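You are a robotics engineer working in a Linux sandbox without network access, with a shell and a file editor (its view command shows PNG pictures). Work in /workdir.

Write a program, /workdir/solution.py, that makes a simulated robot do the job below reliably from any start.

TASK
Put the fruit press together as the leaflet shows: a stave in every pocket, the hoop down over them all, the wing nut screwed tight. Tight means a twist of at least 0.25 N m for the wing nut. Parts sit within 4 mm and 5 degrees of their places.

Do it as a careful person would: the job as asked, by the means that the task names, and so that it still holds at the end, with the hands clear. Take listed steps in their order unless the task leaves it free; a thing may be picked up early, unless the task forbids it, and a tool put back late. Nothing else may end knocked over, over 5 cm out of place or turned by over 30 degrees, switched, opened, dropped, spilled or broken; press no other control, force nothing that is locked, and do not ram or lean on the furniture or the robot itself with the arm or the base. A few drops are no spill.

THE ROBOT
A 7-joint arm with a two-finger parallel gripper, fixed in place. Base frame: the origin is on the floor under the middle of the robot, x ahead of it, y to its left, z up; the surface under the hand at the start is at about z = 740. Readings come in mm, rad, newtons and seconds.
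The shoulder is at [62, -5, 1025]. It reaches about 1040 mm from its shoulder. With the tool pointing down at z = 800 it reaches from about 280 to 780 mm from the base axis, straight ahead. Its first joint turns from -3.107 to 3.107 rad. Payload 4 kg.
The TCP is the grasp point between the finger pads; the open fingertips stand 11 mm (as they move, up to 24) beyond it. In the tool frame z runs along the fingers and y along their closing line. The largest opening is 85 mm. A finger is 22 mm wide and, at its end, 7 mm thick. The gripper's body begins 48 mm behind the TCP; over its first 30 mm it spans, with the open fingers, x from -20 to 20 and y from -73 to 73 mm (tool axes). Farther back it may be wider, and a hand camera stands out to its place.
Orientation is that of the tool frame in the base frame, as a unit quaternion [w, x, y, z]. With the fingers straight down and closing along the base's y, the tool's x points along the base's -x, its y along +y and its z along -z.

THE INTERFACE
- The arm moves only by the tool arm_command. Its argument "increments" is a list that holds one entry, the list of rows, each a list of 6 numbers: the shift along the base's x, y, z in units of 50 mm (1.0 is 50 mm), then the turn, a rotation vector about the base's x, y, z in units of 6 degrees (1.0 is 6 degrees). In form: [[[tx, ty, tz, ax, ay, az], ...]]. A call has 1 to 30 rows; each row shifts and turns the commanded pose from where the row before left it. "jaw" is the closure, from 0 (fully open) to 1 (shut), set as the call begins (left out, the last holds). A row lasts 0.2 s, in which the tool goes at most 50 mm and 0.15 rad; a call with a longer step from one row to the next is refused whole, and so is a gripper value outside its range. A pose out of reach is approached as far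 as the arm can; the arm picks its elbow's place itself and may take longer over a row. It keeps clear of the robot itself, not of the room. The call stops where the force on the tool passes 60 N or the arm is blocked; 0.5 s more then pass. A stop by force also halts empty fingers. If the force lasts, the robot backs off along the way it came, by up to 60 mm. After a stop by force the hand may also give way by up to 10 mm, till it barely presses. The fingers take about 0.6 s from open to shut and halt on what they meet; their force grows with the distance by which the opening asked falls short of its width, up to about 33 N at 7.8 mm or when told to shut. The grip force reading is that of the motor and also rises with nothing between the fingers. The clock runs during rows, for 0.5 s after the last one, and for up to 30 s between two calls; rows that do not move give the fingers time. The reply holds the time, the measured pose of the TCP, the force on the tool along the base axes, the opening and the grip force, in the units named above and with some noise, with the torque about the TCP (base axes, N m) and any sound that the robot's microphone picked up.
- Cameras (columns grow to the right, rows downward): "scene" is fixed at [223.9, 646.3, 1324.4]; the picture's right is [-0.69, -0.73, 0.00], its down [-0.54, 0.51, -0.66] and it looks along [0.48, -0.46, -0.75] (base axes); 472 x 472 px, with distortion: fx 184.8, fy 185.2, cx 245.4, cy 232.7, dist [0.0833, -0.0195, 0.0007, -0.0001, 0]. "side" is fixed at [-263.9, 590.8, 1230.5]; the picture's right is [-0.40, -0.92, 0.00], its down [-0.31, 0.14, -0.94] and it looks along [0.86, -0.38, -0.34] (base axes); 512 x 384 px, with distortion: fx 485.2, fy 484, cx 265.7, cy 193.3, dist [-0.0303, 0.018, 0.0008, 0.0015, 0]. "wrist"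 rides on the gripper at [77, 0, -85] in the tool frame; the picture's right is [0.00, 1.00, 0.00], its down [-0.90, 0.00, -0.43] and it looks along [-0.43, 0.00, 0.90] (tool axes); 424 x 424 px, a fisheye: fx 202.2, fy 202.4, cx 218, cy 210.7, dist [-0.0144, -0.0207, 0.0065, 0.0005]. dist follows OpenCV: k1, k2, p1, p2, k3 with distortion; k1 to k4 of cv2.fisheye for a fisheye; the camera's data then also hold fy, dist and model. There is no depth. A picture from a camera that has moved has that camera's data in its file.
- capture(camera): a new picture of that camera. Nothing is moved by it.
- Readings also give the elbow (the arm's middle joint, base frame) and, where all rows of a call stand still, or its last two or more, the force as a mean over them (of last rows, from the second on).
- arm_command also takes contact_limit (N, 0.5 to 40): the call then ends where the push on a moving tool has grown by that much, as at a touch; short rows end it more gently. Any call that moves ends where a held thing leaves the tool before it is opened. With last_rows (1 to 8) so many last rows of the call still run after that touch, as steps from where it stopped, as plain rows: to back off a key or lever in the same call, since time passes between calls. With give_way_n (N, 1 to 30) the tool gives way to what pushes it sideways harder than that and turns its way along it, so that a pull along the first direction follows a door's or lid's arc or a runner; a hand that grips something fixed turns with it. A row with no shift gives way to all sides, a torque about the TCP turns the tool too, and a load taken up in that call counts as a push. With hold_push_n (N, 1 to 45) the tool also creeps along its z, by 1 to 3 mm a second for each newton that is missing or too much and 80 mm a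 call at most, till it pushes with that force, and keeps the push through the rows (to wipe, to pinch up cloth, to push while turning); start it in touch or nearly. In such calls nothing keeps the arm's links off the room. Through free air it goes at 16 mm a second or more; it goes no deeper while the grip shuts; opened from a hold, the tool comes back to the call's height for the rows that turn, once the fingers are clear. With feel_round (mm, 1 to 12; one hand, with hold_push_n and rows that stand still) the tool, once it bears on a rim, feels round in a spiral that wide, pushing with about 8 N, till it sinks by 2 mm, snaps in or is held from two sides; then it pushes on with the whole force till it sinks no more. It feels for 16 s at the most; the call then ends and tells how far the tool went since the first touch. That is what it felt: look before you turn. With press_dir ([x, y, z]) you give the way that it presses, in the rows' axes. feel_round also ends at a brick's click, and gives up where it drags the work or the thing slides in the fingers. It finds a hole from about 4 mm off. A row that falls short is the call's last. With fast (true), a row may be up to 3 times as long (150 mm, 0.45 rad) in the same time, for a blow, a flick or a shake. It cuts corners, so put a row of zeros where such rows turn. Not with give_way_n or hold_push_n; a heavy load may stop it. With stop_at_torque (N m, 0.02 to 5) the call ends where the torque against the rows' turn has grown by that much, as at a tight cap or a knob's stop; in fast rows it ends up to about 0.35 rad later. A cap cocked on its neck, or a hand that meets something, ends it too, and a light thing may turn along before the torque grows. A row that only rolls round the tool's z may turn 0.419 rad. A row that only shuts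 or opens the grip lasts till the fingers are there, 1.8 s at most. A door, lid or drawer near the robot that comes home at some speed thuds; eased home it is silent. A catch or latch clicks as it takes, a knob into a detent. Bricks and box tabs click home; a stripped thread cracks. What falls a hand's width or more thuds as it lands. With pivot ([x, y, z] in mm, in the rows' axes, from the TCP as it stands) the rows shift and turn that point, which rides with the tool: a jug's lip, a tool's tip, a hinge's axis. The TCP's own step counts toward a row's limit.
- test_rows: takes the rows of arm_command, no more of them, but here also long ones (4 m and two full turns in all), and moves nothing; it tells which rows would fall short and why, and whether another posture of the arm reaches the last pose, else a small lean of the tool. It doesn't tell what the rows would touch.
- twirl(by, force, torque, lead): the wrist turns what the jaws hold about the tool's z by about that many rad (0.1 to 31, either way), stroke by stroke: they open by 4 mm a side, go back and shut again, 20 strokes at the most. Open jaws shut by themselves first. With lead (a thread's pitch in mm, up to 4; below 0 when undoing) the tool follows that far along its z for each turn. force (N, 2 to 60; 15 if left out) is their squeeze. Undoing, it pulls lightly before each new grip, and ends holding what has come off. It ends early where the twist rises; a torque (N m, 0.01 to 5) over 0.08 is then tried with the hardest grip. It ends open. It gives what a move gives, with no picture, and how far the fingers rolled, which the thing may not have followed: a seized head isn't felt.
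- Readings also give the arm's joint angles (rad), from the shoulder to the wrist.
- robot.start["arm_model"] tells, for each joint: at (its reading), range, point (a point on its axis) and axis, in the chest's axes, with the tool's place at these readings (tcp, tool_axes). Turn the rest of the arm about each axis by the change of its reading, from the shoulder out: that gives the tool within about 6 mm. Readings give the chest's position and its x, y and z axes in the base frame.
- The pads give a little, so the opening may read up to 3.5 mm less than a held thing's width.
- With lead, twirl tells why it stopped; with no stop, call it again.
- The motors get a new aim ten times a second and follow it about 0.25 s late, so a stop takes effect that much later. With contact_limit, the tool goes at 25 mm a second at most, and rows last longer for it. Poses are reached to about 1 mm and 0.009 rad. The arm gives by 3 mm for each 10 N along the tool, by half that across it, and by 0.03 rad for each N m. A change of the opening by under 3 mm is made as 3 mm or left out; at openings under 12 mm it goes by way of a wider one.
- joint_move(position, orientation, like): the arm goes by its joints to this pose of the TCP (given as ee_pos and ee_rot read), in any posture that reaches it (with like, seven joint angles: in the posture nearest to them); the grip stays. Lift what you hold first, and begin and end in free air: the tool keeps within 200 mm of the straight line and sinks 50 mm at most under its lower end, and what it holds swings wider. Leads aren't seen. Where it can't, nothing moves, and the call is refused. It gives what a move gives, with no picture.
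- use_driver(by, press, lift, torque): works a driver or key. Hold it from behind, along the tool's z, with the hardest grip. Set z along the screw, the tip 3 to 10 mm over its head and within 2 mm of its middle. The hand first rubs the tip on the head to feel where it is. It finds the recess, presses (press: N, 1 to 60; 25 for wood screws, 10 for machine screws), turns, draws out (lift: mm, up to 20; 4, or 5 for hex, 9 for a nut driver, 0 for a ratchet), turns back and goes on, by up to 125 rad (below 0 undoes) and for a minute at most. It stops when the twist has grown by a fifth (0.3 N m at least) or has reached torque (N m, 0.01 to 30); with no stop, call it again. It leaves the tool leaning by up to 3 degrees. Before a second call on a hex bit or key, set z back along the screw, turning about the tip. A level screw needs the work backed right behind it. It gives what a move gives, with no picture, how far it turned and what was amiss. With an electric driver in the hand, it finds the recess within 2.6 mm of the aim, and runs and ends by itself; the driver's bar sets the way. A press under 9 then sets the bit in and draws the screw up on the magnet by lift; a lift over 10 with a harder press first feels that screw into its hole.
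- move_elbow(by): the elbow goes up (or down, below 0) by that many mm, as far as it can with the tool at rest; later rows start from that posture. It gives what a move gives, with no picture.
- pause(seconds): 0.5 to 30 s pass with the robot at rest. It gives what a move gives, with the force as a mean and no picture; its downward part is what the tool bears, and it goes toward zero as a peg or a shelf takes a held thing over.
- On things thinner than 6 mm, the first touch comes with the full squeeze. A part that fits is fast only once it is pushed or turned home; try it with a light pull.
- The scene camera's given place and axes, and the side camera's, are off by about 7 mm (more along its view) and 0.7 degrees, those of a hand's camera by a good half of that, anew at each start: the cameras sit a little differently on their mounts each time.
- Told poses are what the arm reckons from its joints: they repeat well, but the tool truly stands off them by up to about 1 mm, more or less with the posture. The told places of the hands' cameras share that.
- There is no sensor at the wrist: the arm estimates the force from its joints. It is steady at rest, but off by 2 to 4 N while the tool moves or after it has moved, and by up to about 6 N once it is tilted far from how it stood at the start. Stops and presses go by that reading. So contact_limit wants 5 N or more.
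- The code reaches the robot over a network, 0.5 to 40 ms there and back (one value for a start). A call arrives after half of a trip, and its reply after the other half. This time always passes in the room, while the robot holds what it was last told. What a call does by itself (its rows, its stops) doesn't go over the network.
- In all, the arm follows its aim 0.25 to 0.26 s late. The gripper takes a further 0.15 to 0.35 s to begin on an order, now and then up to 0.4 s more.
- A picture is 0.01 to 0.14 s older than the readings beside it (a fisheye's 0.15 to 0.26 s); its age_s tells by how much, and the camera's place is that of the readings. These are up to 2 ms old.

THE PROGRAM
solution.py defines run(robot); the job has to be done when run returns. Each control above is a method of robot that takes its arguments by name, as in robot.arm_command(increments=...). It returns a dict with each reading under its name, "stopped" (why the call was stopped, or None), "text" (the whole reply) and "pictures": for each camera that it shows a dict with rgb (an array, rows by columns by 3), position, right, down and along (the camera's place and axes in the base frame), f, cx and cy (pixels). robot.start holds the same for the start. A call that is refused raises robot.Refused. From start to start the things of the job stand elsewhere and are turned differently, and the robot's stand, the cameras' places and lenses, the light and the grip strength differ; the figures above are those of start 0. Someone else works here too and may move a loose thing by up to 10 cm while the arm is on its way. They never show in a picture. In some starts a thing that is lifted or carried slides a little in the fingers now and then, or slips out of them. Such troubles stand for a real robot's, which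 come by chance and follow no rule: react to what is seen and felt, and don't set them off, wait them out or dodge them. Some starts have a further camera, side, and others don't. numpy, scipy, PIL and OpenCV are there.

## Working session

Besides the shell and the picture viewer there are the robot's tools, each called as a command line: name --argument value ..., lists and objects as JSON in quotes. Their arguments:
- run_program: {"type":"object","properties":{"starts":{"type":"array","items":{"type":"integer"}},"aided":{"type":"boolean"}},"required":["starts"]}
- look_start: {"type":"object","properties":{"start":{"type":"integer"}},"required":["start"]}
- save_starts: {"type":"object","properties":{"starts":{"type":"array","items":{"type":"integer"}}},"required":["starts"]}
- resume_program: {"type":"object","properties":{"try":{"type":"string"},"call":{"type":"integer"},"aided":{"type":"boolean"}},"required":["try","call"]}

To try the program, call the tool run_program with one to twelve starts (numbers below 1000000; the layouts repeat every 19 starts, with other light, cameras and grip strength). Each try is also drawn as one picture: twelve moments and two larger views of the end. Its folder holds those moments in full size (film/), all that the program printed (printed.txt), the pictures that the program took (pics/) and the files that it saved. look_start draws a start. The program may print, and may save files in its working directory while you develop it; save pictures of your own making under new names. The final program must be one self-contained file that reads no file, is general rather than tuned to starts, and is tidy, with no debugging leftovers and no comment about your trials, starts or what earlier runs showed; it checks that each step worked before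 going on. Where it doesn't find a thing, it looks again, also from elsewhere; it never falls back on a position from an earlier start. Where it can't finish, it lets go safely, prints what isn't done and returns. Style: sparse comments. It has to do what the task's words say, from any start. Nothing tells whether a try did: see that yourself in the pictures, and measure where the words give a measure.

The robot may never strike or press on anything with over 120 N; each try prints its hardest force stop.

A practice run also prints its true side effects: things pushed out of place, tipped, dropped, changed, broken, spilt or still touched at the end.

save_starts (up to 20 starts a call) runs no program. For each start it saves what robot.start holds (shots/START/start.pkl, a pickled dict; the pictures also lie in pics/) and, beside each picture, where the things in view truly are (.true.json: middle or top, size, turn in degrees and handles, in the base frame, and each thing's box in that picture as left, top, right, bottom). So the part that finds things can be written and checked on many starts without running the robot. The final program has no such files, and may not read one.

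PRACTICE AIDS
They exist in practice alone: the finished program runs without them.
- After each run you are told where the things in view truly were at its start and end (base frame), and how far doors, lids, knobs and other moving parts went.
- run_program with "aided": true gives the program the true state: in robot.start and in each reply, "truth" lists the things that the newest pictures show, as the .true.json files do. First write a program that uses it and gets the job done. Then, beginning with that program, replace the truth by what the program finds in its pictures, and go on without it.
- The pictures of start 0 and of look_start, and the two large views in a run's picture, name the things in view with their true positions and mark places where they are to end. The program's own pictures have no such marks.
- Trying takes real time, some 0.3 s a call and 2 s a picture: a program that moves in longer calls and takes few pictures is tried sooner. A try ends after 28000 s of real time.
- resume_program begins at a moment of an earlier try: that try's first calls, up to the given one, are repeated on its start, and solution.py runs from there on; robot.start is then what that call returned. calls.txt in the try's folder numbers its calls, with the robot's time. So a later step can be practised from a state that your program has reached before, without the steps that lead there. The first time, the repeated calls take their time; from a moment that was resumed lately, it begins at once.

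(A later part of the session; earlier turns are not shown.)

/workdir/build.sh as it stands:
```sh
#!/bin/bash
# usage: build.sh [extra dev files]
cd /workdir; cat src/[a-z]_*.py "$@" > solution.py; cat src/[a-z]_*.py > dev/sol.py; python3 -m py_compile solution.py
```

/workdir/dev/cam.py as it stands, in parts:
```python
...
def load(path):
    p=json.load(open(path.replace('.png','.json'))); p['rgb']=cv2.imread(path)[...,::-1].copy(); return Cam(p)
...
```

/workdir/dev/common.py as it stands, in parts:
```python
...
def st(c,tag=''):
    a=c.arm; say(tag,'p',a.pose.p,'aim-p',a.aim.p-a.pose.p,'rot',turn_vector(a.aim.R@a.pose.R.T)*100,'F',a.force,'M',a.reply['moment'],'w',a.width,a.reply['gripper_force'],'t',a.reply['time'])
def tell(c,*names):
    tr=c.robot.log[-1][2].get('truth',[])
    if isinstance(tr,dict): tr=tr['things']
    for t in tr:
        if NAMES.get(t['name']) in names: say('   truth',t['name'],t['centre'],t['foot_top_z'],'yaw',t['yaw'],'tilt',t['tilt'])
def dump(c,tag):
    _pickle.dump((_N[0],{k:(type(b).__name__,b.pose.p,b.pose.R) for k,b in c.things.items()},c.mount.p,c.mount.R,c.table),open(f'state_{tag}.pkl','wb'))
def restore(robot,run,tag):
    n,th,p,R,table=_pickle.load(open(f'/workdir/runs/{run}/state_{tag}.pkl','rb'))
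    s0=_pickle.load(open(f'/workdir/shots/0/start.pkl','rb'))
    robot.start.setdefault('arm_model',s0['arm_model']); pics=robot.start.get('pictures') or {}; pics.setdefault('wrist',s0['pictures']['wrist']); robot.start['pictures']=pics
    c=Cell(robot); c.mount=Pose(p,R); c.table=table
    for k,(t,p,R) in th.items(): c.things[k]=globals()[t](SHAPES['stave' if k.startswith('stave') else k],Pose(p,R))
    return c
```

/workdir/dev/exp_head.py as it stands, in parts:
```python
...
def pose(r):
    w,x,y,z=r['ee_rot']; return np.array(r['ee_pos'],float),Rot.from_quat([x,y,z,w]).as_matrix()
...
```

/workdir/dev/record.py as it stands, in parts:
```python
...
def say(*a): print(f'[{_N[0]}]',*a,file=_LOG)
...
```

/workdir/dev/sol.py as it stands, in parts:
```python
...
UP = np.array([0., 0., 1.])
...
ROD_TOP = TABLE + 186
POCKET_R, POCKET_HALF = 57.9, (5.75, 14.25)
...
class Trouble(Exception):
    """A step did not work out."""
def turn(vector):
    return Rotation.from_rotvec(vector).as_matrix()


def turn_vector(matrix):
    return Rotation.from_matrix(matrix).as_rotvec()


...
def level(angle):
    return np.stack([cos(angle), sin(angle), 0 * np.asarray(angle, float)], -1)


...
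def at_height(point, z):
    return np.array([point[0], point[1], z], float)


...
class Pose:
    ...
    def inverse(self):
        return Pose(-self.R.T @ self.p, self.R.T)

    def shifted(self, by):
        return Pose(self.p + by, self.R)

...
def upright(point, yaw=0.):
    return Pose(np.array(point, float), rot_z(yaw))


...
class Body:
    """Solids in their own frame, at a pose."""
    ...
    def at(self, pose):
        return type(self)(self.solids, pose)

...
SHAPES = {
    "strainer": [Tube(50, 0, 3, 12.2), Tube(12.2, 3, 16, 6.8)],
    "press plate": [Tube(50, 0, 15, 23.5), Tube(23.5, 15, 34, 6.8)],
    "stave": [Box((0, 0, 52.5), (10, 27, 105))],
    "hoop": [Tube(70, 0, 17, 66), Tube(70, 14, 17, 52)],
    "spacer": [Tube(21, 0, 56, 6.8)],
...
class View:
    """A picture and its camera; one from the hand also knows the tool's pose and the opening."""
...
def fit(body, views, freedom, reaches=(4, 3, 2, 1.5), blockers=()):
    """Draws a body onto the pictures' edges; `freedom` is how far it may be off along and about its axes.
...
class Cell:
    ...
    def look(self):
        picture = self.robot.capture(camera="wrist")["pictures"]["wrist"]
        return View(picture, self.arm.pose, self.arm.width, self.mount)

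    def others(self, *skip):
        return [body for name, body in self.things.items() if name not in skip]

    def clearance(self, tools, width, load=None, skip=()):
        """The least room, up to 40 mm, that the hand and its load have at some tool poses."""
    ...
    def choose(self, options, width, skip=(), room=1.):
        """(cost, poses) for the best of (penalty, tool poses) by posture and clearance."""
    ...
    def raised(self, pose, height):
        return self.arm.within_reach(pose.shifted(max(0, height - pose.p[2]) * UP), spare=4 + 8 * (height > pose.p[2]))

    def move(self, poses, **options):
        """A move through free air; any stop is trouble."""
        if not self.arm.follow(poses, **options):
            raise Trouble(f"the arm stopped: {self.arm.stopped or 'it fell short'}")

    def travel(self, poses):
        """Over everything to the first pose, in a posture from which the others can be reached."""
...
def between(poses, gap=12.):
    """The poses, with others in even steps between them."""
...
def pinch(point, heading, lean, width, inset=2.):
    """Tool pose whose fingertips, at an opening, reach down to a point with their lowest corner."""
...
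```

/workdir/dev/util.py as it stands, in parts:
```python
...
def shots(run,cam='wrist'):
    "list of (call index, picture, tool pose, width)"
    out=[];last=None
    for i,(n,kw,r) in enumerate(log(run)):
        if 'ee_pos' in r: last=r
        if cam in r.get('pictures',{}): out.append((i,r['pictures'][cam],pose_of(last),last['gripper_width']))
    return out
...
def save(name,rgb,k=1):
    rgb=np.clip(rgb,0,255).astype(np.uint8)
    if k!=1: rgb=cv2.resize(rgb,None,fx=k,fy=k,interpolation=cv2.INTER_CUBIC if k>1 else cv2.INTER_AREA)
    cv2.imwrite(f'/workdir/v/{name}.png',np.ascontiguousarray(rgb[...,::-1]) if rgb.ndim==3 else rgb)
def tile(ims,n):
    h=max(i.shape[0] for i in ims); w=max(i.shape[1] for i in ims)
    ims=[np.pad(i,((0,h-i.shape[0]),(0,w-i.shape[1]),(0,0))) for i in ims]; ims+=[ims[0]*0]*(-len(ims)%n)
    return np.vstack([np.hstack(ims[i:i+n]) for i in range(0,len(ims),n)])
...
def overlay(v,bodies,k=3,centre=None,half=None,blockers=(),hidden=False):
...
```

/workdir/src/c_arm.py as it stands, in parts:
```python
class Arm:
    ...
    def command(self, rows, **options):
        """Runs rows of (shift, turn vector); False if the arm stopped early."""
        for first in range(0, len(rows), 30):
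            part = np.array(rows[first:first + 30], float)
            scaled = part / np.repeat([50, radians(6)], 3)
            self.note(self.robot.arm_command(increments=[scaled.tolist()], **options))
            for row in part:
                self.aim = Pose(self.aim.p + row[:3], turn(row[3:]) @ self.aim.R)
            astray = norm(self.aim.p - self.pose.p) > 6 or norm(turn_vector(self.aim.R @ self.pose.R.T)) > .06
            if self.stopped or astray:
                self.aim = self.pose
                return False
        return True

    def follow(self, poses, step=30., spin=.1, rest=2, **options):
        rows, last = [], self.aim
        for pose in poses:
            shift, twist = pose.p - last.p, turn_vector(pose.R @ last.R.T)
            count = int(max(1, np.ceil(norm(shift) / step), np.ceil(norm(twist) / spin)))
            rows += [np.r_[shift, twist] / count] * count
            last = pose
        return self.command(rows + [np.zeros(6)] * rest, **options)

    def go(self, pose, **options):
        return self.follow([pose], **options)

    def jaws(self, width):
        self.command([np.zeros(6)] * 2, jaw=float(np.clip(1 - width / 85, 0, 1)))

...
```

```bash
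cd /workdir; python3 - <<'E'
s=open('src/c_arm.py').read()
old=s[s.index("            for row in part:"):s.index("    def follow(")]
new='''            passed = [self.aim]
            for row in np.repeat(part / 8, 8, axis=0):
                passed.append(Pose(passed[-1].p + row[:3], turn(row[3:]) @ passed[-1].R))
            self.aim = min(passed, key=self.lag) if self.stopped else passed[-1]
            astray = self.lag(self.aim) > 9
            if astray:
                self.aim = self.pose
            if self.stopped or astray:
                return False
        return True

    def lag(self, pose):
        return norm(pose.p - self.pose.p) + 60 * norm(turn_vector(pose.R @ self.pose.R.T))

'''
s=s.replace(old,new); open('src/c_arm.py','w').write(s)
E
cat > dev/e2.py <<'E'
def pocket(c,k): return c.things['base'].pose*upright(POCKET_R*level((k+.5)*pi/5),(k+.5)*pi/5)
def take(c,name,wide,lean):
    arm=c.arm; body=c.things[name]; w=10 if wide else 27
    def grip(pose,side): return pose*pinch(np.array([0,0,92.]),side*pi+wide*pi/2,lean,w,8)
    o=[(0,[grip(body.pose,s).shifted(45*UP),grip(body.pose,s)]) for s in (0,1)]
    op=w+(14 if wide else 6)
    cost,poses=c.choose(o,op,skip=[name],room=-1); say(name,'pick cost',cost,c.clearance(between(poses),op,skip=[name]))
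    arm.jaws(op); c.travel(poses); v=c.look()
    new,q=fit(body.at(upright(at_height(body.pose.p,c.table+8),body.pose.yaw)),[v],(3,3,0,0,0,4),(3,2,1.5),blockers=c.others(name)); say('fit',new.pose.p-body.pose.p,np.degrees(new.pose.yaw-body.pose.yaw),q)
    g=new.pose*body.pose.inverse()*poses[1]; body=new
    c.move([g.shifted(20*UP)],rest=0); arm.go(g,step=4,contact_limit=8); st(c,'down')
    arm.jaws(0); st(c,'shut'); G=arm.pose.inverse()*body.pose; del c.things[name]; c.load=body.at(G)
    c.move([arm.aim.shifted(60*UP)]); st(c,'lifted'); v=c.look()
    new,q=fit(body.at(arm.pose*G),[v],(3,3,2,4,4,3),(3,2,1.5)); d=(arm.pose*G).inverse()*new.pose; say('inhand',d.p,turn_vector(d.R)*100,q)
    c.load=body.at(arm.pose.inverse()*new.pose)
def place(c,name,k,offsets,depth):
    arm=c.arm; base=c.things['base']; P=pocket(c,k); G=c.load.pose
    o=[(0,[(P*upright([0,0,z],s*pi))*G.inverse() for z in (25,-8)]) for s in (0,1)]
    cost,poses=c.choose(o,arm.width+6); say('place cost',cost,c.clearance(between(poses),arm.width+6))
    c.travel(poses); c.move([poses[0].shifted(-19*UP)]); st(c,'hover'); v=c.look()
    new,q=fit(c.load.at(arm.pose*G),[v],(3,3,2,4,4,3),(3,2,1.5)); d=(arm.pose*G).inverse()*new.pose; say('inhand',d.p,turn_vector(d.R)*100,q)
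    b2,q=fit(base,[v],(2,2,2,0,0,0),(2,1.5),blockers=[new]+c.others('base')); say('base here',b2.pose.p-base.pose.p,q)
    G=arm.pose.inverse()*new.pose; P=P.shifted(at_height(b2.pose.p-base.pose.p,0))
    for off in offsets:
        want=P([*off,3])
        for i in range(3):
            err=want-(arm.pose*G).p
            if norm(err[:2])<.3 and abs(err[2])<1.5: break
            c.move([arm.aim.shifted(err)],rest=1)
        a=P.inverse()((arm.pose*G).p)
        ok=arm.go(arm.aim.shifted(-9*UP),step=1,contact_limit=6); say('try',off,'from',a,'to',P.inverse()((arm.pose*G).p),ok,arm.force)
        if off is not offsets[-1]: c.move([arm.aim.shifted((3-P.inverse()((arm.pose*G).p)[2])*UP)],rest=1)
    ok=arm.go(arm.aim.shifted(-(depth-6)*UP),step=1.5,contact_limit=8); say('in',P.inverse()((arm.pose*G).p),ok,arm.force); c.look()
    arm.jaws(arm.width+7); c.load=None; c.move([arm.aim.shifted(40*UP)]); c.look(); tell(c,'stave')
    c.things[name]=Body(SHAPES['stave'],P.shifted(-20*UP))
def run(robot):
    c=restore(robot,'006_start0','plate')
    take(c,'stave 4',1,0); place(c,'stave 4',2,[(0,0),(1.3,0),(-1.3,0),(2,0),(-2,0),(0,1.3),(0,-1.3),(0,2),(0,-2),(0,0.)],26); dump(c,'s1')
    take(c,'stave 9',0,radians(-18)); place(c,'stave 9',5,[(0,0),(1.3,0),(-1.3,0),(2,0),(-2,0),(0,1.3),(0,-1.3),(0,2),(0,-2),(0,0.)],26); dump(c,'s2')
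E
./build.sh dev/common.py dev/e2.py dev/record.py; tail -3 runs/006_start0/calls.txt
```

```text
68 121.5 s arm_command
69 123.3 s arm_command
70 123.3 s capture
```

resume_program --try "006_start0" --call 70 --aided true

```text
start 0: the program ran to its end; ended at 296 s after 128 calls; force stops 0; side effects: none; picture: runs/007_start0/film.png
truly, at the start (base frame, mm): oak stave middle [274.0, 397.0, 800.0], turned -37.0 degrees; oak stave middle [309.0, 370.0, 800.0], turned -37.0 degrees; oak stave middle [344.0, 344.0, 800.0], turned -37.0 degrees; oak stave middle [379.0, 318.0, 800.0], turned -37.0 degrees; oak stave middle [415.0, 291.0, 800.0], turned -37.0 degrees; oak stave middle [309.0, 445.0, 800.0], turned -37.0 degrees; oak stave middle [345.0, 418.0, 800.0], turned -37.0 degrees; oak stave middle [380.0, 392.0, 800.0], turned -37.0 degrees; oak stave middle [415.0, 366.0, 800.0], turned -37.0 degrees; oak stave middle [450.0, 339.0, 800.0], turned -37.0 degrees; strainer disc middle [464.0, 144.0, 748.0], turned 41.0 degrees; press plate middle [756.0, 0.0, 757.0], turned -144.0 degrees; spacer block middle [887.0, 217.0, 768.0], turned -61.0 degrees; thrust washer middle [575.0, 11.0, 745.0], turned 153.0 degrees; top hoop middle [979.0, 59.0, 748.0], turned -15.0 degrees; wing nut middle [675.0, 127.0, 753.0], turned -147.0 degrees
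truly, at the end (base frame, mm): oak stave middle [274.0, 397.0, 800.0], turned -37.0 degrees; oak stave middle [309.0, 370.0, 800.0], turned -37.0 degrees; oak stave middle [344.0, 344.0, 800.0], turned -37.0 degrees; oak stave middle [379.0, 318.0, 800.0], turned -37.0 degrees; oak stave middle [677.0, 200.0, 823.0], turned 45.0 degrees; oak stave middle [309.0, 445.0, 800.0], turned -37.0 degrees; oak stave middle [345.0, 418.0, 800.0], turned -37.0 degrees; oak stave middle [380.0, 392.0, 800.0], turned -37.0 degrees; oak stave middle [415.0, 366.0, 800.0], turned -37.0 degrees; oak stave middle [662.0, 292.0, 823.0], turned -27.0 degrees; strainer disc middle [637.0, 240.0, 800.0], turned -12.0 degrees; press plate middle [637.0, 240.0, 825.0], turned -113.0 degrees; spacer block middle [887.0, 217.0, 768.0], turned -61.0 degrees; thrust washer middle [575.0, 11.0, 745.0], turned 153.0 degrees; top hoop middle [979.0, 59.0, 748.0], turned -15.0 degrees; wing nut middle [675.0, 127.0, 753.0], turned -147.0 degrees
calls 128 real 166 s cpu 1 s
```

```bash
cd /workdir; cat > n.sh <<'E'
#!/bin/bash
d=$(ls -d /workdir/runs/${1:-*}* | tail -1); grep -v 'stopped in row [0-9]*: the force on the tool changed' $d/notes.txt | cut -c1-${2:-200}
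E
chmod +x n.sh; ./n.sh | grep -v 'truth oak stave \[[234]'
```

```text
[0] stave 4 pick cost 0.0739291135512049 21.62926572437585
[5] fit [-1.1   0.1  -0.64] 1.3400732628712686 0.7643093235898586
[7] down p [413.8 291.6 863.8] aim-p [ 0.1  -0.5   0.16] rot [ 0.44  0.07 -0.04] F [-0.1 -0.2  0. ] M [-0.14, 0.08, 0.1] w 23.7 0.1 t 132.7
[8] shut p [413.9 291.6 863.9] aim-p [ 0.   -0.5   0.06] rot [ 0.44  0.07 -0.04] F [ 0.  -0.3  0.3] M [-0.15, 0.1, 0.1] w 9.9 32.4 t 134.0
[9] lifted p [413.7 291.4 924.3] aim-p [ 0.2  -0.3  -0.34] rot [ 0.44  0.07 -0.04] F [-0.4 -0.9 -0.1] M [0.08, 0.05, -0.08] w 9.9 33.3 t 135.3
[10] inhand [ 0.37  1.36 -2.94] [-0.45  0.11  0.38] 0.7860591198092551
[10] place cost 0.852416478387362 6.07288160189877
[14] hover p [678.5 200.8 916.8] aim-p [ 0.1  -0.2   0.04] rot [ 0.2  -0.08  0.03] F [ 1.5 -0.9 -0.7] M [0.03, 0.19, -0.01] w 9.9 32.6 t 146.2
[15] inhand [ 0.62  0.4  -1.85] [-1.78 -0.86 -0.43] 0.8584174107149706
[15] base here [-0.95  0.17 -3.04] 0.8729920826520973
[16] try (0, 0) from [ 0.06 -0.01  4.12] to [ 0.62 -0.15 -4.58] True [ 0.3 -1.8  0.3]
[21] try (1.3, 0) from [ 1.56 -0.21  3.42] to [ 0.84 -0.22 -5.48] True [-0.3 -0.4  0.7]
[25] try (-1.3, 0) from [-1.07 -0.02  2.72] to [-1.71 -0.37 -6.38] True [-0.2 -0.7 -0.5]
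[28] try (2, 0) from [2.25 0.06 2.92] to [ 2.53 -0.5  -6.08] True [ 0.4 -0.8  0.5]
[32] try (-2, 0) from [-1.9  -0.15  3.82] to [-2.35 -0.87 -5.98] True [-0.4 -1.5  0.1]
[37] try (0, 1.3) from [0.69 0.91 2.82] to [ 0.55  1.47 -5.68] True [ 0.8 -1.3  0.6]
[41] try (0, -1.3) from [ 0.13 -1.36  3.12] to [-0.15 -1.5  -6.08] True [ 0.6 -0.4 -0.3]
[46] try (0, 2) from [0.05 1.83 3.02] to [-0.02  1.75 -5.68] True [ 0.5 -0.5  0.5]
[51] try (0, -2) from [-0.86 -2.63  2.82] to [-0.72 -2.77 -5.98] True [ 0.4 -0.4 -0.6]
[56] try (0, 0.0) from [-0.06 -0.57  3.92] to [-0.37 -0.86 -5.78] True [-0.1 -0.5  0.2]
[57] in [ -0.4   -1.19 -25.17] True [-1.  -2.3  0.2]
[61]    truth oak stave [677.0, 200.0, 823.0] [770.0, 875.0] yaw 45.0 tilt 0
[61] stave 9 pick cost 1.9635374341099607 0.7012484767605685
[66] fit [-0.5  -0.5  -0.64] 3.4037339928527897 0.7274350902755996
[68] down p [446.6 334.  865.5] aim-p [0.16 0.37 0.09] rot [ 0.2  -0.11  0.37] F [-0.4 -1.2  0. ] M [0.13, 0.01, 0.07] w 32.8 0.1 t 218.9
[69] shut p [446.7 333.9 865.6] aim-p [ 0.06  0.47 -0.01] rot [ 0.1  -0.13 -0.27] F [-0.4 -0.5  1. ] M [-0.07, 0.04, -0.01] w 26.7 32.1 t 220.2
[70] lifted p [447.1 334.3 926. ] aim-p [-0.34  0.07 -0.41] rot [ 0.11 -0.08 -0.54] F [ 0.9 -0.1 -0.6] M [-0.03, 0.18, 0.04] w 26.7 33.1 t 221.5
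[71] inhand [-0.47  0.06 -5.88] [ 0.04 -0.4   1.07] 0.9218517251553563
[71] place cost 0.16336286020037522 23.875202438658462
[75] hover p [660.5 288.3 920.9] aim-p [ 0.58 -0.21  0.6 ] rot [0.06 0.17 0.01] F [ 1.2 -0.6 -0.8] M [-0.01, 0.25, -0.01] w 26.7 33.0 t 227.9
[76] inhand [-0.52 -0.34 -0.55] [-0.65  0.32  0.36] 0.8962626061221728
[76] base here [-0.98 -0.31 -0.48] 0.9869144323624819
[80] try (0, 0) from [0.41 0.34 2.95] to [-0.43 -0.21 -6.15] True [ 0.4 -0.8 -0.6]
[85] try (1.3, 0) from [1.39 0.39 3.35] to [ 1.22  0.3  -6.35] True [ 0.6 -0.4 -0.2]
[90] try (-1.3, 0) from [-0.35  0.51  2.95] to [-0.75  0.42 -5.85] True [ 0.5 -0.9 -0.5]
[95] try (2, 0) from [2.15 0.67 3.35] to [ 2.29  0.63 -6.15] True [ 0.4 -0.4  0.9]
[100] try (-2, 0) from [-1.07  0.37  2.75] to [-1.15  0.1  -5.75] True [ 1.  -0.6 -0.7]
[105] try (0, 1.3) from [0.14 0.87 4.05] to [-0.22  0.91 -5.35] True [ 0.8 -0.6  0.1]
[108] try (0, -1.3) from [-0.07 -1.14  2.75] to [ 0.42 -1.   -6.75] True [ 0.2  0.1 -0.5]
[113] try (0, 2) from [0.08 2.3  3.15] to [-0.05  1.9  -5.75] True [ 0.6 -0.1 -0.1]
[118] try (0, -2) from [-0.33 -2.17  3.65] to [-0.33 -1.73 -5.85] True [ 0.7 -0.7 -0.4]
[123] try (0, 0.0) from [-0.07 -0.69  2.35] to [-0.07 -0.69 -6.05] True [ 0.5 -0.2 -1.6]
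[124] in [  0.02  -0.43 -26.25] True [ 2.2 -0.9 -0.9]
[128]    truth oak stave [677.0, 200.0, 823.0] [770.0, 875.0] yaw 45.0 tilt 0
[128]    truth oak stave [662.0, 292.0, 823.0] [770.0, 875.0] yaw -27.0 tilt 0
```

```bash
cd /workdir/dev; cat >> util.py <<'E'
def state(run,tag):
    n,th,p,R,table=pickle.load(open(f'/workdir/runs/{run}/state_{tag}.pkl','rb'))
    return {k:globals()[t](SHAPES['stave' if k.startswith('stave') else k],Pose(p_,R_)) for k,(t,p_,R_) in th.items()},Pose(p,R),table
def wviews(run,mount):
    out={}
    for i,p,t,w in shots(run): out[i]=View(p,t,w,mount)
    return out
E
python3 - <<'E'
from util import *
th,m,tb=state('006_start0','plate'); V=wviews('007_start0',m); print(list(V))
save('t',tile([overlay(V[i],[],2)[100:760,140:740] for i in (5,10,15,66,71,76)],3))
E
```

```text
[0, 5, 10, 15, 58, 61, 66, 71, 76, 125, 128]
```

View /workdir/v/t.png

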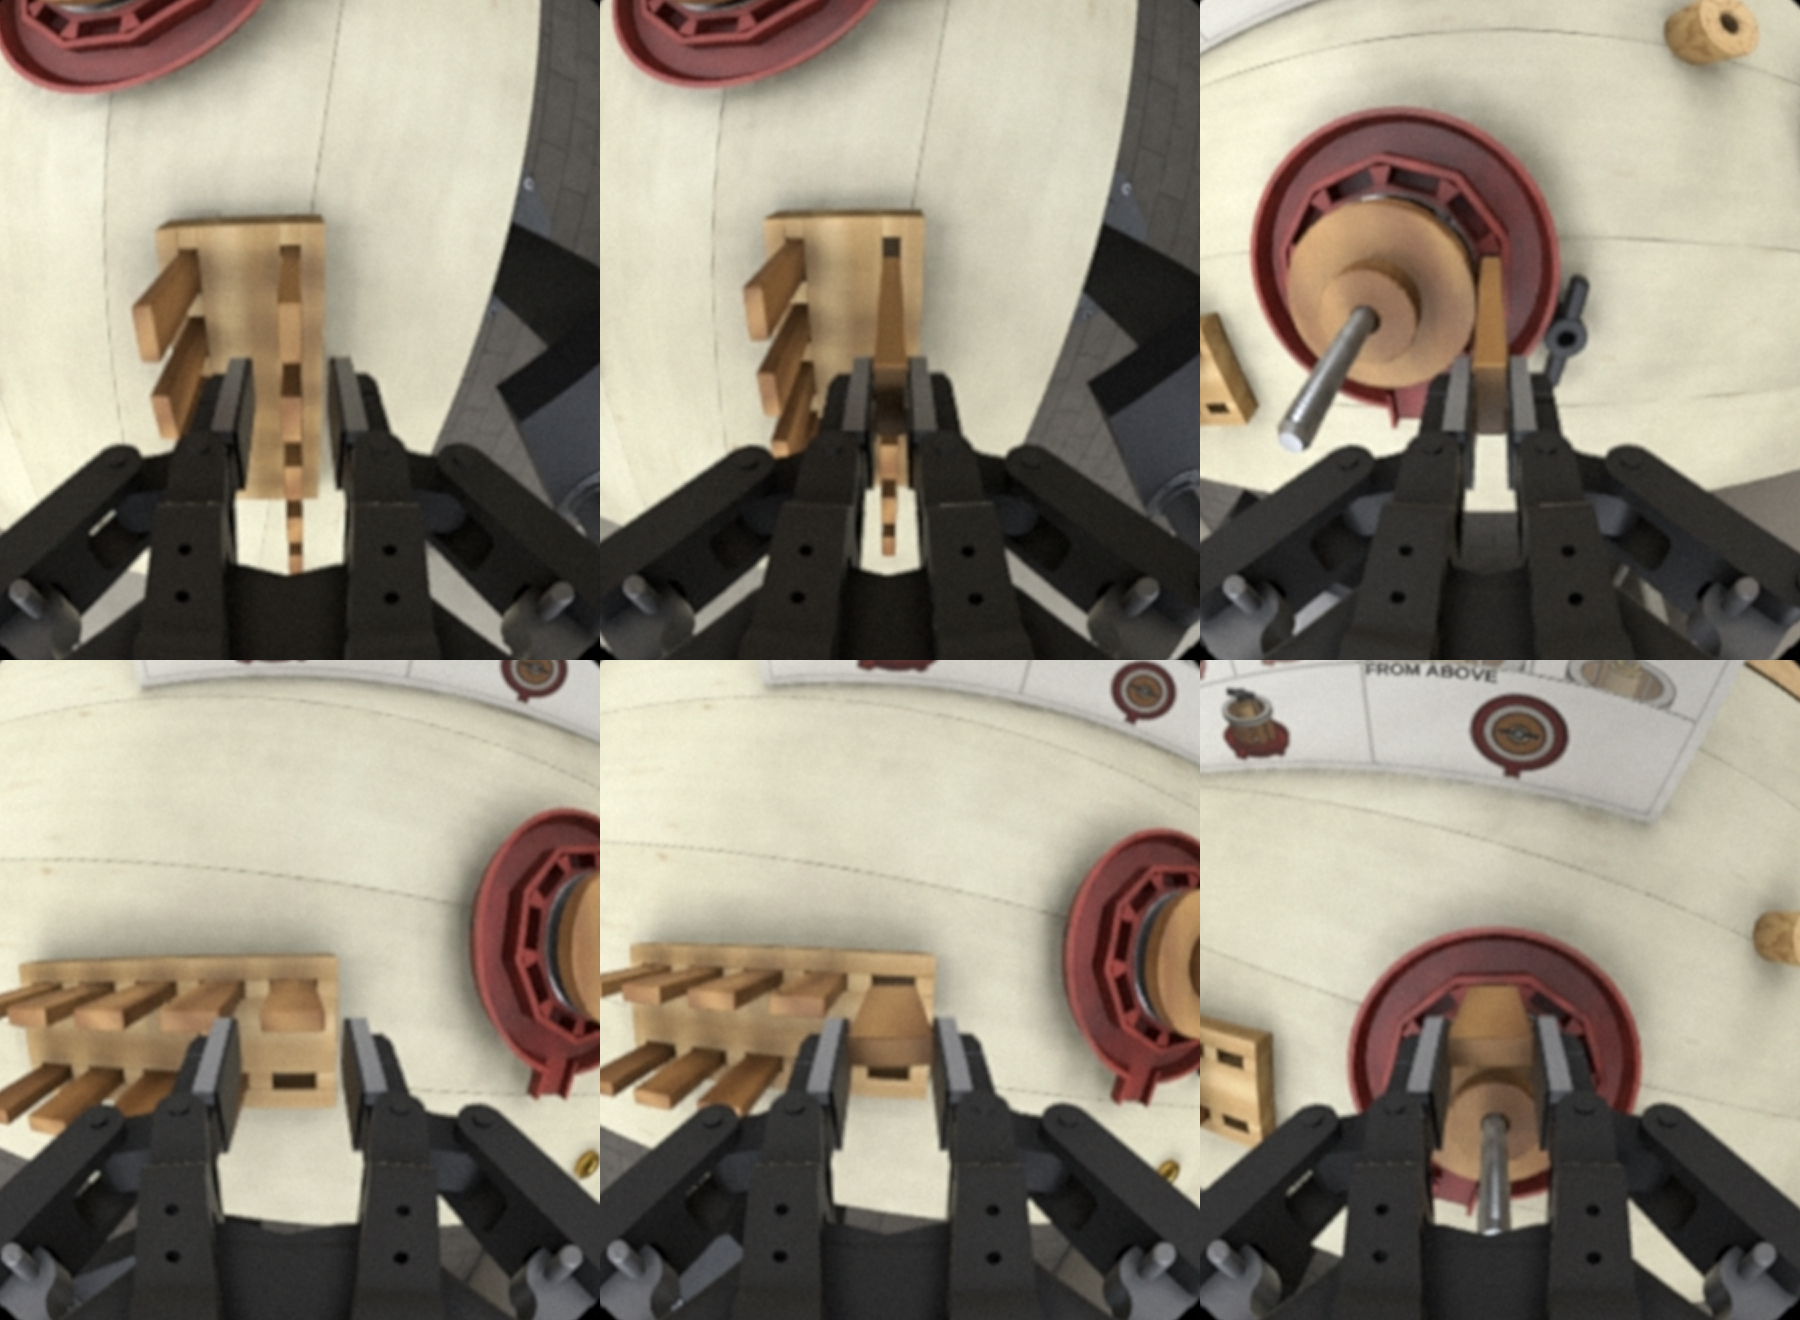

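```bash
cd /workdir; sed -i 's/(3,3,2,4,4,3)/(3,3,0,4,4,3)/g; s/(2,2,2,0,0,0)/(2,2,0,0,0,0)/' dev/e2.py; sed -i 's/\[(0,0),(1.3,0),(-1.3,0),(2,0),(-2,0),(0,1.3),(0,-1.3),(0,2),(0,-2),(0,0.)\]/[(1.3,0),(-1.3,0),(2.2,0),(-2.2,0),(0,1.3),(0,-1.3),(0,2.2),(0,-2.2),(0,0.)]/g' dev/e2.py; ./build.sh dev/common.py dev/e2.py dev/record.py
```

```text
(no output)
```

resume_program --try "006_start0" --call 70

```text
start 0: the program ran to its end; ended at 283 s after 118 calls; force stops 0; side effects: none; picture: runs/008_start0/film.png
truly, at the start (base frame, mm): oak stave middle [274.0, 397.0, 800.0], turned -37.0 degrees; oak stave middle [309.0, 370.0, 800.0], turned -37.0 degrees; oak stave middle [344.0, 344.0, 800.0], turned -37.0 degrees; oak stave middle [379.0, 318.0, 800.0], turned -37.0 degrees; oak stave middle [415.0, 291.0, 800.0], turned -37.0 degrees; oak stave middle [309.0, 445.0, 800.0], turned -37.0 degrees; oak stave middle [345.0, 418.0, 800.0], turned -37.0 degrees; oak stave middle [380.0, 392.0, 800.0], turned -37.0 degrees; oak stave middle [415.0, 366.0, 800.0], turned -37.0 degrees; oak stave middle [450.0, 339.0, 800.0], turned -37.0 degrees; strainer disc middle [464.0, 144.0, 748.0], turned 41.0 degrees; press plate middle [756.0, 0.0, 757.0], turned -144.0 degrees; spacer block middle [887.0, 217.0, 768.0], turned -61.0 degrees; thrust washer middle [575.0, 11.0, 745.0], turned 153.0 degrees; top hoop middle [979.0, 59.0, 748.0], turned -15.0 degrees; wing nut middle [675.0, 127.0, 753.0], turned -147.0 degrees
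truly, at the end (base frame, mm): oak stave middle [274.0, 397.0, 800.0], turned -37.0 degrees; oak stave middle [309.0, 370.0, 800.0], turned -37.0 degrees; oak stave middle [344.0, 344.0, 800.0], turned -37.0 degrees; oak stave middle [379.0, 318.0, 800.0], turned -37.0 degrees; oak stave middle [678.0, 200.0, 823.0], turned 45.0 degrees; oak stave middle [309.0, 445.0, 800.0], turned -37.0 degrees; oak stave middle [345.0, 418.0, 800.0], turned -37.0 degrees; oak stave middle [380.0, 392.0, 800.0], turned -37.0 degrees; oak stave middle [415.0, 366.0, 800.0], turned -37.0 degrees; oak stave middle [663.0, 292.0, 823.0], turned -28.0 degrees; strainer disc middle [637.0, 240.0, 800.0], turned -12.0 degrees; press plate middle [636.0, 240.0, 825.0], turned -113.0 degrees; spacer block middle [887.0, 217.0, 768.0], turned -61.0 degrees; thrust washer middle [575.0, 11.0, 745.0], turned 153.0 degrees; top hoop middle [979.0, 59.0, 748.0], turned -15.0 degrees; wing nut middle [675.0, 127.0, 753.0], turned -147.0 degrees
calls 118 real 152 s cpu 1 s
```

```bash
cd /workdir; ./n.sh | grep -v 'truth oak stave \[[234]'
```

```text
[0] stave 4 pick cost 0.0739291135512049 21.62926572437585
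[5] fit [-1.02  0.15 -0.64] 0.9813955767346337 0.744195214792305
[7] down p [413.9 291.7 863.7] aim-p [ 0.08 -0.55  0.26] rot [0.31 0.32 0.16] F [-0.1 -0.2  0. ] M [-0.14, 0.07, 0.1] w 23.7 0.0 t 132.7
[8] shut p [413.9 291.7 863.8] aim-p [ 0.08 -0.55  0.16] rot [0.31 0.32 0.16] F [ 0.  -0.1  0.2] M [-0.13, 0.09, 0.1] w 9.9 32.8 t 134.0
[9] lifted p [413.5 291.2 924. ] aim-p [ 0.48 -0.05 -0.04] rot [0.31 0.32 0.16] F [-0.4 -0.9 -0.1] M [0.07, 0.05, -0.08] w 9.9 32.9 t 135.3
[10] inhand [0.89 0.41 0.  ] [ 0.5  -0.09  0.03] 0.7005442525829626
[10] place cost 1.4461545596920935 3.047364569575974
[14] hover p [677.1 198.9 913.7] aim-p [ 0.17 -0.04  0.1 ] rot [ 0.14 -0.3   0.36] F [ 0.9 -0.6 -0.6] M [-0.06, 0.08, 0.04] w 9.9 32.3 t 146.2
[15] inhand [ 0.56  0.04 -0.  ] [ 0.26 -1.   -0.23] 0.7737993973359543
[15] base here [-0.26 -0.71  0.  ] 0.8174344603922332
[17] try (1.3, 0) from [1.32 0.12 3.2 ] to [ 1.11 -0.37 -5.8 ] True [-0.5 -0.6  0.8]
[22] try (-1.3, 0) from [-0.35 -0.62  3.  ] to [-0.7  -0.55 -5.5 ] True [ 0.  -1.2  0.1]
[27] try (2.2, 0) from [2.34 0.23 4.1 ] to [ 0.97 -0.22 -5.4 ] True [-0.5  1.1  0.4]
[32] try (-2.2, 0) from [-1.97  0.15  2.9 ] to [-1.98 -0.4  -5.7 ] True [ 1.7 -1.3  0.3]
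[37] try (0, 1.3) from [0.26 1.48 2.4 ] to [ 0.54  1.62 -1.3 ] False [ 0.  -1.2  0.3]
[42] try (0, -1.3) from [ 0.76 -1.13  3.1 ] to [ 0.85 -0.94 -6.8 ] True [ 0.4  0.1 -0.6]
[47] try (0, 2.2) from [0.57 1.85 2.9 ] to [-0.14  2.27 -1.4 ] False [-0.7 -1.7  0.5]
[50] try (0, -2.2) from [-0.04 -2.04  3.2 ] to [-0.03 -1.02 -5.5 ] True [ 1.2  0.  -0.7]
[55] try (0, 0.0) from [-0.05  0.65  3.3 ] to [-0.14 -0.13 -6.1 ] True [ 0.1 -1.2 -0.5]
[56] in [ -0.42  -0.27 -22.4 ] True [-0.9 -0.5  5.2]
[60] stave 9 pick cost 1.9605774341099607 0.7012484767605685
[65] fit [-0.3  -0.34 -0.64] -0.1967380013111736 0.7712913898890568
[67] down p [446.7 334.7 865.8] aim-p [ 0.    0.01 -0.21] rot [ 0.22 -0.15 -0.11] F [ 0.5  0.1 -0.4] M [0.07, 0.16, 0.0] w 32.8 0.0 t 216.3
[68] shut p [446.7 334.7 865.9] aim-p [ 0.    0.01 -0.31] rot [ 0.22 -0.15 -0.11] F [ 0.5  0.2 -0.2] M [0.08, 0.18, -0.01] w 26.7 32.5 t 217.6
[69] lifted p [446.3 334.6 925.7] aim-p [ 0.4   0.11 -0.11] rot [ 0.22 -0.15 -0.11] F [ 0.7 -1.8  0.1] M [0.2, 0.2, 0.12] w 26.7 32.5 t 218.9
[70] inhand [ 0.52 -0.54  0.  ] [0.18 0.19 1.73] 0.6836378005545057
[70] place cost 0.15997996567489414 18.296976810630007
[74] hover p [659.  287.  915.5] aim-p [0.59 0.41 0.39] rot [0.47 0.21 0.  ] F [ 0.7 -0.8 -0.9] M [0.1, 0.07, 0.05] w 26.7 33.1 t 225.3
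[75] inhand [-0.31  1.62  0.  ] [1.82 0.2  1.19] 0.70407220493033
[75] base here [-0.82 -0.2   0.  ] 0.8670026174204628
[79] try (1.3, 0) from [0.8  0.19 3.29] to [ 0.59  0.56 -5.81] True [-0.1 -0.5 -0.3]
[82] try (-1.3, 0) from [-1.24 -0.15  3.2 ] to [-0.61  0.75 -5.89] True [ 0.9  0.9 -1. ]
[87] try (2.2, 0) from [2.69 0.07 2.9 ] to [ 3.05 -0.19 -0.4 ] False [ 0.1 -0.5 -0.6]
[90] try (-2.2, 0) from [-2.36 -0.16  3.6 ] to [-2.06  0.03 -6.4 ] True [-0.5  1.1 -1. ]
[95] try (0, 1.3) from [-0.27  1.25  3.3 ] to [-1.06  1.07 -6.19] True [ 1.7 -2.2  0.4]
[99] try (0, -1.3) from [-0.1  -1.53  3.81] to [ 0.64 -1.01 -1.09] False [ 0.4 -0.5  0. ]
[103] try (0, 2.2) from [0.13 2.4  3.01] to [ 0.2   1.57 -5.81] True [ 1.8 -1.1  0. ]
[108] try (0, -2.2) from [ 0.4  -2.51  3.41] to [ 0.22 -2.6  -1.09] False [ 1.1 -0.8  0.1]
[113] try (0, 0.0) from [-0.2  -0.24  2.71] to [-0.14  0.95 -6.09] True [ 0.4  0.4 -0.6]
[114] in [  0.13   0.86 -22.19] True [-1.1 -0.9  4.6]
```

```bash
cd /workdir; cat > src/h_job.py <<'E'
@dataclass
class Grip:
    """How a part is held: the opening, the spot that the fingertips reach down to, the leans in degrees."""
    width: float
    spots: list
    leans: tuple
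    heading: float = 0.
    inset: float = 2.

    def tools(self):
        """(penalty, tool pose in the part's frame), the most wanted first."""
        return [(.3 * rank, pinch(np.array(spot, float), self.heading, radians(lean), self.width, self.inset))
                for rank, lean in enumerate(self.leans) for spot in self.spots]


GRIPS = {
    "strainer": Grip(24, [(0, 0, 4.5)], (39, 44)),
    "press plate": Grip(47.6, [(0, 0, 17)], (33, 39, 45)),
    "stave": Grip(10, [(0, 0, 89)], (0, -12, -22, 12), pi / 2, 9),
    "hoop": Grip(19.4, [(0, 60.3, 2.5), (0, -60.3, 2.5)], (-20, -30, -40, -50, 0, 25), inset=4),
    "spacer": Grip(42, [(0, 0, 30)], (0, -15, -30, -42, 20, 35), inset=5),
    "washer": Grip(32, [(0, 0, 1.5)], (0, -15, -30, -42, 20, 35)),
    "wing nut": Grip(29.6, [(0, 0, 3)], (0,)),
}
# Height over the platform of each part's foot: seated, and where it first meets its counterpart.
SEATS = {"strainer": (0, 134), "press plate": (16, 134), "stave": (-22, 0), "hoop": (69, 83),
         "spacer": (50, 134), "washer": (106, 134), "wing nut": (116, 134)}
ALL_ROUND = np.arange(0, 2 * pi, pi / 15)
HOPS = [np.zeros(3)] + [r * level(a) for r, n in ((2.2, 6), (4.4, 10)) for a in np.arange(n) * 2 * pi / n]


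def kind(name):
    return "stave" if name.startswith("stave") else name


def yaws(name):
    return (0, pi) if kind(name) in ("stave", "wing nut") else ALL_ROUND


def spun(pose, yaw):
    return pose * upright([0, 0, 0], yaw)


class Job(Cell):
    def seat(self, name, pocket=0):
        base, height = self.things["base"].pose, SEATS[kind(name)][0]
        if kind(name) != "stave":
            return base.shifted(height * UP)
        return spun(base, (pocket + .5) * pi / 5) * upright([POCKET_R, 0, height])

    def plan_setting(self, name, seat, tool):
        """The best way down to the seat with a grip: (cost, tool poses)."""
        low, mouth = SEATS[kind(name)]
        turns = yaws(name) if kind(name) != "wing nut" else ALL_ROUND
        ends = [spun(seat, yaw) * tool for yaw in turns]
        return self.choose([(0, [end.shifted((mouth - low + 14) * UP), end]) for end in ends],
                           GRIPS[kind(name)].width + 6, skip=[name], room=-4)

    def plan_taking(self, name, seat):
        body, grip = self.things[name], GRIPS[kind(name)]
        best = (np.inf, None, None)
        for penalty, tool in grip.tools():
            if penalty >= best[0]:
                break
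            ends = [spun(body.pose, yaw) * tool for yaw in yaws(name)]
            cost, poses = self.choose([(penalty, [end.shifted(50 * UP), end]) for end in ends],
                                      grip.width + 14, skip=[name])
            if cost < best[0]:
                cost += self.plan_setting(name, seat, tool)[0]
            if cost < best[0]:
                best = (cost, poses, tool)
        if best[1] is None:
            raise Trouble(f"no way to take the {name}")
        return best[1:]

    def take(self, name, seat):
        arm, body, grip = self.arm, self.things[name], GRIPS[kind(name)]
        (hover, end), tool = self.plan_taking(name, seat)
        arm.jaws(grip.width + 14)
        self.travel([hover, end])
        view = self.look()
        seen, match = fit(body, [view], (4, 4, 0, 0, 0, 5 * (name == "wing nut")), blockers=self.others(name))
        say(name, 'seen', seen.pose.p - body.pose.p, round(match, 2), 'lean', np.degrees(np.arccos(-end.R[2, 2])).round())
        end = seen.pose * body.pose.inverse() * end
        self.move([end.shifted(35 * UP)], rest=0)
        if not arm.go(end, step=5, rest=1, contact_limit=9):
            raise Trouble("the fingers met something")
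        arm.jaws(0)
        st(self, 'shut')
        if abs(arm.width - grip.width) > 4:
            raise Trouble(f"the {name} is not in the fingers")
        held = arm.pose.inverse() * seen.pose
        self.load = seen.at(held)
        del self.things[name]
        self.move([self.raised(arm.aim, arm.aim.p[2] + 45)], rest=0)

    def check_load(self, name):
        view = self.look()
        held = self.load.at(self.arm.pose * self.load.pose)
        freedom = (1, 2, 0, 2, 1, 0) if kind(name) == "stave" else (3, 3, 3, 5, 5, 0)
        seen, match = fit(held, [view], freedom, (3, 2, 1.5), self.others("base"))
        d = held.pose.inverse() * seen.pose
        base, bm = fit(self.things["base"], [view], (1, 1, 0, 0, 0, 0), (2, 1.5), [seen, *self.others("base")])
        say(name, 'in hand', d.p, turn_vector(d.R) * 100, round(match, 2), 'base', (base.pose.p - self.things["base"].pose.p)[:2], round(bm, 2))
        self.load = seen.at(self.arm.pose.inverse() * seen.pose)
        return base.pose.p - self.things["base"].pose.p

    def foot(self):
        return self.arm.pose(self.load.pose.p)

    def enter(self, name, seat):
        arm, (low, mouth) = self.arm, SEATS[kind(name)]
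        cost, poses = self.plan_setting(name, seat, self.load.pose.inverse())
        if poses is None:
            raise Trouble(f"no way to set the {name}")
        self.travel(poses)
        seat = upright(seat.p, (poses[0] * self.load.pose).yaw)
        seat = seat.shifted(self.check_load(name))
        gate = seat.shifted((mouth - low) * UP)
        for hop in HOPS:
            self.move([gate.shifted(hop + 4 * UP) * self.load.pose.inverse()], rest=1)
            miss = gate.p + hop - self.foot()
            down = arm.aim.shifted(at_height(miss, 0))
            if norm(miss[:2]) > .7:
                self.move([down], rest=0)
            ok = arm.go(arm.aim.shifted(-11 * UP), step=1.2, rest=0, contact_limit=6)
            say(name, 'hop', hop, 'at', self.foot() - gate.p, ok, arm.force)
            if ok or self.foot()[2] < gate.p[2] - 4 or name == "wing nut":
                return seat
            self.move([arm.aim.shifted(4 * UP)], rest=0)
        raise Trouble(f"the {name} does not go on")

    def settle(self, name, seat):
        arm = self.arm
        left = self.foot()[2] - seat.p[2]
        if left > 12:
            arm.go(arm.aim.shifted((8 - left) * UP), step=5, rest=0, contact_limit=10)
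            left = self.foot()[2] - seat.p[2]
        ok = arm.go(arm.aim.shifted(-(left + 5) * UP), step=1.5, rest=0, contact_limit=7)
        say(name, 'seated', self.foot() - seat.p, ok, arm.force)
        body = self.load
        self.load = None
        arm.jaws(arm.width + 8)
        self.things[name] = body.at(seat)
        self.move([self.raised(arm.aim, ROD_TOP + 45)], rest=0)

    def mount_part(self, name, pocket=0):
        seat = self.seat(name, pocket)
        self.take(name, seat)
        self.settle(name, self.enter(name, seat))


E
cat > dev/e3.py <<'E'
def restore_job(robot,run,tag):
    c=restore(robot,run,tag); c.__class__=Job; return c
def staves(c):
    base=c.things['base'].pose
    order=sorted(range(10),key=lambda k:-norm((c.seat('stave',k).p-c.arm.shoulder)[:2]))
    left=[f'stave {i}' for i in range(10)]
    for k in order:
        name=min(left,key=lambda n:norm(c.things[n].pose.p-base.p)); left.remove(name)
        c.mount_part(name,k)
def run(robot):
    c=restore_job(robot,'006_start0','plate')
    for n,b in c.things.items():
        if n not in('base','leaflet','strainer','press plate'): c.things[n]=b.at(b.pose.shifted((c.table-740)*UP))
    staves(c); c.look(); dump(c,'staves'); say('staves done')
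    c.mount_part('hoop'); c.look(); tell(c,'hoop'); dump(c,'hoop')
    c.mount_part('spacer'); c.mount_part('washer'); c.look(); tell(c,'spacer','washer'); dump(c,'washer')
E
./build.sh dev/common.py dev/e3.py dev/record.py
```

```text
(no output)
```

resume_program --try "006_start0" --call 70 --aided true

```text
start 0: the program ran to its end; ended at 514 s after 243 calls; force stops 0; side effects: none; picture: runs/009_start0/film.png
truly, at the start (base frame, mm): oak stave middle [274.0, 397.0, 800.0], turned -37.0 degrees; oak stave middle [309.0, 370.0, 800.0], turned -37.0 degrees; oak stave middle [344.0, 344.0, 800.0], turned -37.0 degrees; oak stave middle [379.0, 318.0, 800.0], turned -37.0 degrees; oak stave middle [415.0, 291.0, 800.0], turned -37.0 degrees; oak stave middle [309.0, 445.0, 800.0], turned -37.0 degrees; oak stave middle [345.0, 418.0, 800.0], turned -37.0 degrees; oak stave middle [380.0, 392.0, 800.0], turned -37.0 degrees; oak stave middle [415.0, 366.0, 800.0], turned -37.0 degrees; oak stave middle [450.0, 339.0, 800.0], turned -37.0 degrees; strainer disc middle [464.0, 144.0, 748.0], turned 41.0 degrees; press plate middle [756.0, 0.0, 757.0], turned -144.0 degrees; spacer block middle [887.0, 217.0, 768.0], turned -61.0 degrees; thrust washer middle [575.0, 11.0, 745.0], turned 153.0 degrees; top hoop middle [979.0, 59.0, 748.0], turned -15.0 degrees; wing nut middle [675.0, 127.0, 753.0], turned -147.0 degrees
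truly, at the end (base frame, mm): oak stave middle [585.0, 214.0, 823.0], turned -63.0 degrees; oak stave middle [610.0, 189.0, 823.0], turned -27.0 degrees; oak stave middle [646.0, 184.0, 823.0], turned 9.0 degrees; oak stave middle [677.0, 200.0, 823.0], turned 45.0 degrees; oak stave middle [694.0, 232.0, 823.0], turned -99.0 degrees; oak stave middle [580.0, 250.0, 823.0], turned -99.0 degrees; oak stave middle [596.0, 282.0, 823.0], turned 45.0 degrees; oak stave middle [628.0, 298.0, 823.0], turned -171.0 degrees; oak stave middle [662.0, 293.0, 823.0], turned -27.0 degrees; oak stave middle [688.0, 267.0, 823.0], turned -63.0 degrees; strainer disc middle [637.0, 240.0, 800.0], turned -12.0 degrees; press plate middle [637.0, 240.0, 825.0], turned -113.0 degrees; spacer block middle [636.0, 241.0, 870.0], turned -27.0 degrees; thrust washer middle [636.0, 241.0, 903.0], turned 138.0 degrees; top hoop middle [638.0, 240.0, 870.0], turned 79.0 degrees; wing nut middle [675.0, 127.0, 753.0], turned -147.0 degrees
calls 243 real 313 s cpu 8 s
```

```bash
cd /workdir; ./n.sh | grep -v 'shut p'
```

```text
[5] stave 9 seen [-0.03  0.25  0.  ] 0.65 lean 0.0
[13] stave 9 in hand [0.24 0.99 0.  ] [1.12 0.46 0.  ] 0.85 base [-0.64  0.41] 0.83
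[15] stave 9 hop [0. 0. 0.] at [ 0.48  0.26 -7.5 ] True [-0.6 -0.2  0.4]
[17] stave 9 seated [0.48 0.54 0.1 ] False [-0.3 -1.1  1.4]
[23] stave 4 seen [-1.05  0.36  0.  ] 0.79 lean 0.0
[31] stave 4 in hand [0.02 0.4  0.  ] [-0.25  0.45  0.  ] 0.7 base [0.09 1.34] 0.9
[34] stave 4 hop [0. 0. 0.] at [ 0.26  0.12 -7.2 ] True [-0.2  0.   0.3]
[36] stave 4 seated [-0.14 -0.18  0.1 ] False [ 0.6 -0.4  1. ]
[42] stave 8 seen [-0.2  -0.29  0.  ] 0.76 lean 0.0
[50] stave 8 in hand [-0.65 -0.91  0.  ] [-0.54  0.14 -0.  ] 0.74 base [-0.89  0.63] 0.96
[53] stave 8 hop [0. 0. 0.] at [ 0.29 -0.67 -8.  ] True [ 1.4 -2.  -0.4]
[55] stave 8 seated [-0.08  0.01 -0.01] False [ 1.3 -1.4  0.9]
[61] stave 3 seen [-0.05 -0.47  0.  ] 0.73 lean 0.0
[69] stave 3 in hand [ 0.32  0.14 -0.  ] [ 0.39  0.54 -0.  ] 0.76 base [0. 0.] 0.0
[71] stave 3 hop [0. 0. 0.] at [-0.5   0.04 -7.  ] True [ 0.8 -0.4  0. ]
[73] stave 3 seated [-0.12 -0.06 -0.  ] True [-0.1 -0.1  6.1]
[79] stave 7 seen [ 0.29 -0.64  0.  ] 0.89 lean 0.0
[87] stave 7 in hand [ 1.06 -0.27  0.  ] [-0.9  -0.82  0.  ] 0.65 base [0. 0.] 0.0
[89] stave 7 hop [0. 0. 0.] at [-0.66 -0.16 -6.6 ] True [-0.1 -0.8 -0.4]
[91] stave 7 seated [-0.58  0.02  0.2 ] True [-1.2 -1.6  6.3]
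[97] stave 2 seen [-0.61  0.28  0.  ] 0.79 lean 0.0
[105] stave 2 in hand [-0.25  0.56  0.  ] [-0.36  0.95 -0.  ] 0.77 base [0. 0.] 0.0
[108] stave 2 hop [0. 0. 0.] at [-1.   -0.37 -7.19] True [-1.1 -0.4 -0.5]
[110] stave 2 seated [-0.4  -0.17  0.41] False [-0.5 -1.   0.7]
[116] stave 6 seen [-0.87  0.54  0.  ] 0.73 lean 0.0
[124] stave 6 in hand [-0.23  0.47  0.  ] [-0.29  0.54 -0.  ] 0.63 base [0. 0.] 0.0
[126] stave 6 hop [0. 0. 0.] at [-0.66 -0.47 -6.69] True [-1.6 -2.5 -0.4]
[128] stave 6 seated [-0.43 -0.09  0.2 ] False [-1.1 -0.6 -0.4]
[134] stave 1 seen [-0.05 -0.18  0.  ] 0.86 lean 0.0
[142] stave 1 in hand [-0.42 -0.51  0.  ] [-0.58 -0.13  0.  ] 0.83 base [ 0.28 -0.55] 0.8
[144] stave 1 hop [0. 0. 0.] at [-0.38  0.19 -7.2 ] True [ 0.2 -1.   0.6]
[146] stave 1 seated [ 0.14  0.14 -0.1 ] True [-1.2 -1.7  6.7]
[152] stave 5 seen [ 1.  -1.1  0. ] 0.83 lean 0.0
[160] stave 5 in hand [ 0.59 -0.22  0.  ] [ 0.17 -1.1  -0.  ] 0.68 base [0. 0.] 0.0
[162] stave 5 hop [0. 0. 0.] at [-0.27 -0.5  -6.6 ] True [ 0.5 -0.7 -0.4]
[164] stave 5 seated [-0.39 -0.68  0.  ] False [ 0.5 -1.7 -0.3]
[170] stave 0 seen [-0.22 -0.94  0.  ] 0.82 lean 0.0
[178] stave 0 in hand [0.07 0.67 0.  ] [ 0.33 -0.35  0.  ] 0.7 base [0. 0.] 0.0
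[181] stave 0 hop [0. 0. 0.] at [ 0.27 -0.37 -6.9 ] True [ 0.  -1.  -0.4]
[183] stave 0 seated [ 0.36 -0.49 -0.1 ] True [-0.8 -0.8  6. ]
[186] staves done
[191] hoop seen [-0.73  0.72  0.  ] 0.56 lean 40.0
[199] hoop in hand [ 0.08 -1.16 -1.45] [-2.74 -1.3   0.  ] 0.6 base [0. 0.] 0.0
[201] hoop hop [0. 0. 0.] at [ 0.07 -0.69 -7.03] True [-0.2 -0.4 -1. ]
[202] hoop seated [ 0.88 -0.13 -2.98] True [-0.3 -1.4  1.9]
[205]    truth top hoop [638.0, 240.0, 870.0] [861.0, 878.0] yaw 79.0 tilt 0
[210] spacer seen [-0.13 -0.67  0.  ] 0.69 lean 30.0
[218] spacer in hand [ 1.26 -1.21 -1.52] [-1.07 -2.91  0.  ] 0.88 base [0. 0.] 0.0
[220] spacer hop [0. 0. 0.] at [-0.04 -0.3  -7.29] True [ 1.6 -0.6 -1.6]
[222] spacer seated [ 0.68 -0.28 -0.88] True [-0.4 -0.5  4.7]
[228] washer seen [-0.61 -1.41  0.  ] 0.65 lean 0.0
[236] washer in hand [ 0.68  2.43 -2.98] [5.28 4.71 0.  ] 0.68 base [0. 0.] 0.0
[238] washer hop [0. 0. 0.] at [-0.4  -0.56 -6.88] True [-0.4 -1.7  0.8]
[240] washer seated [-2.53 -0.67  1.14] False [-2.3 -1.6 -0.6]
[243]    truth spacer block [636.0, 241.0, 870.0] [842.0, 898.0] yaw -27.0 tilt 0
[243]    truth thrust washer [636.0, 241.0, 903.0] [898.0, 908.0] yaw 138.0 tilt 0
```

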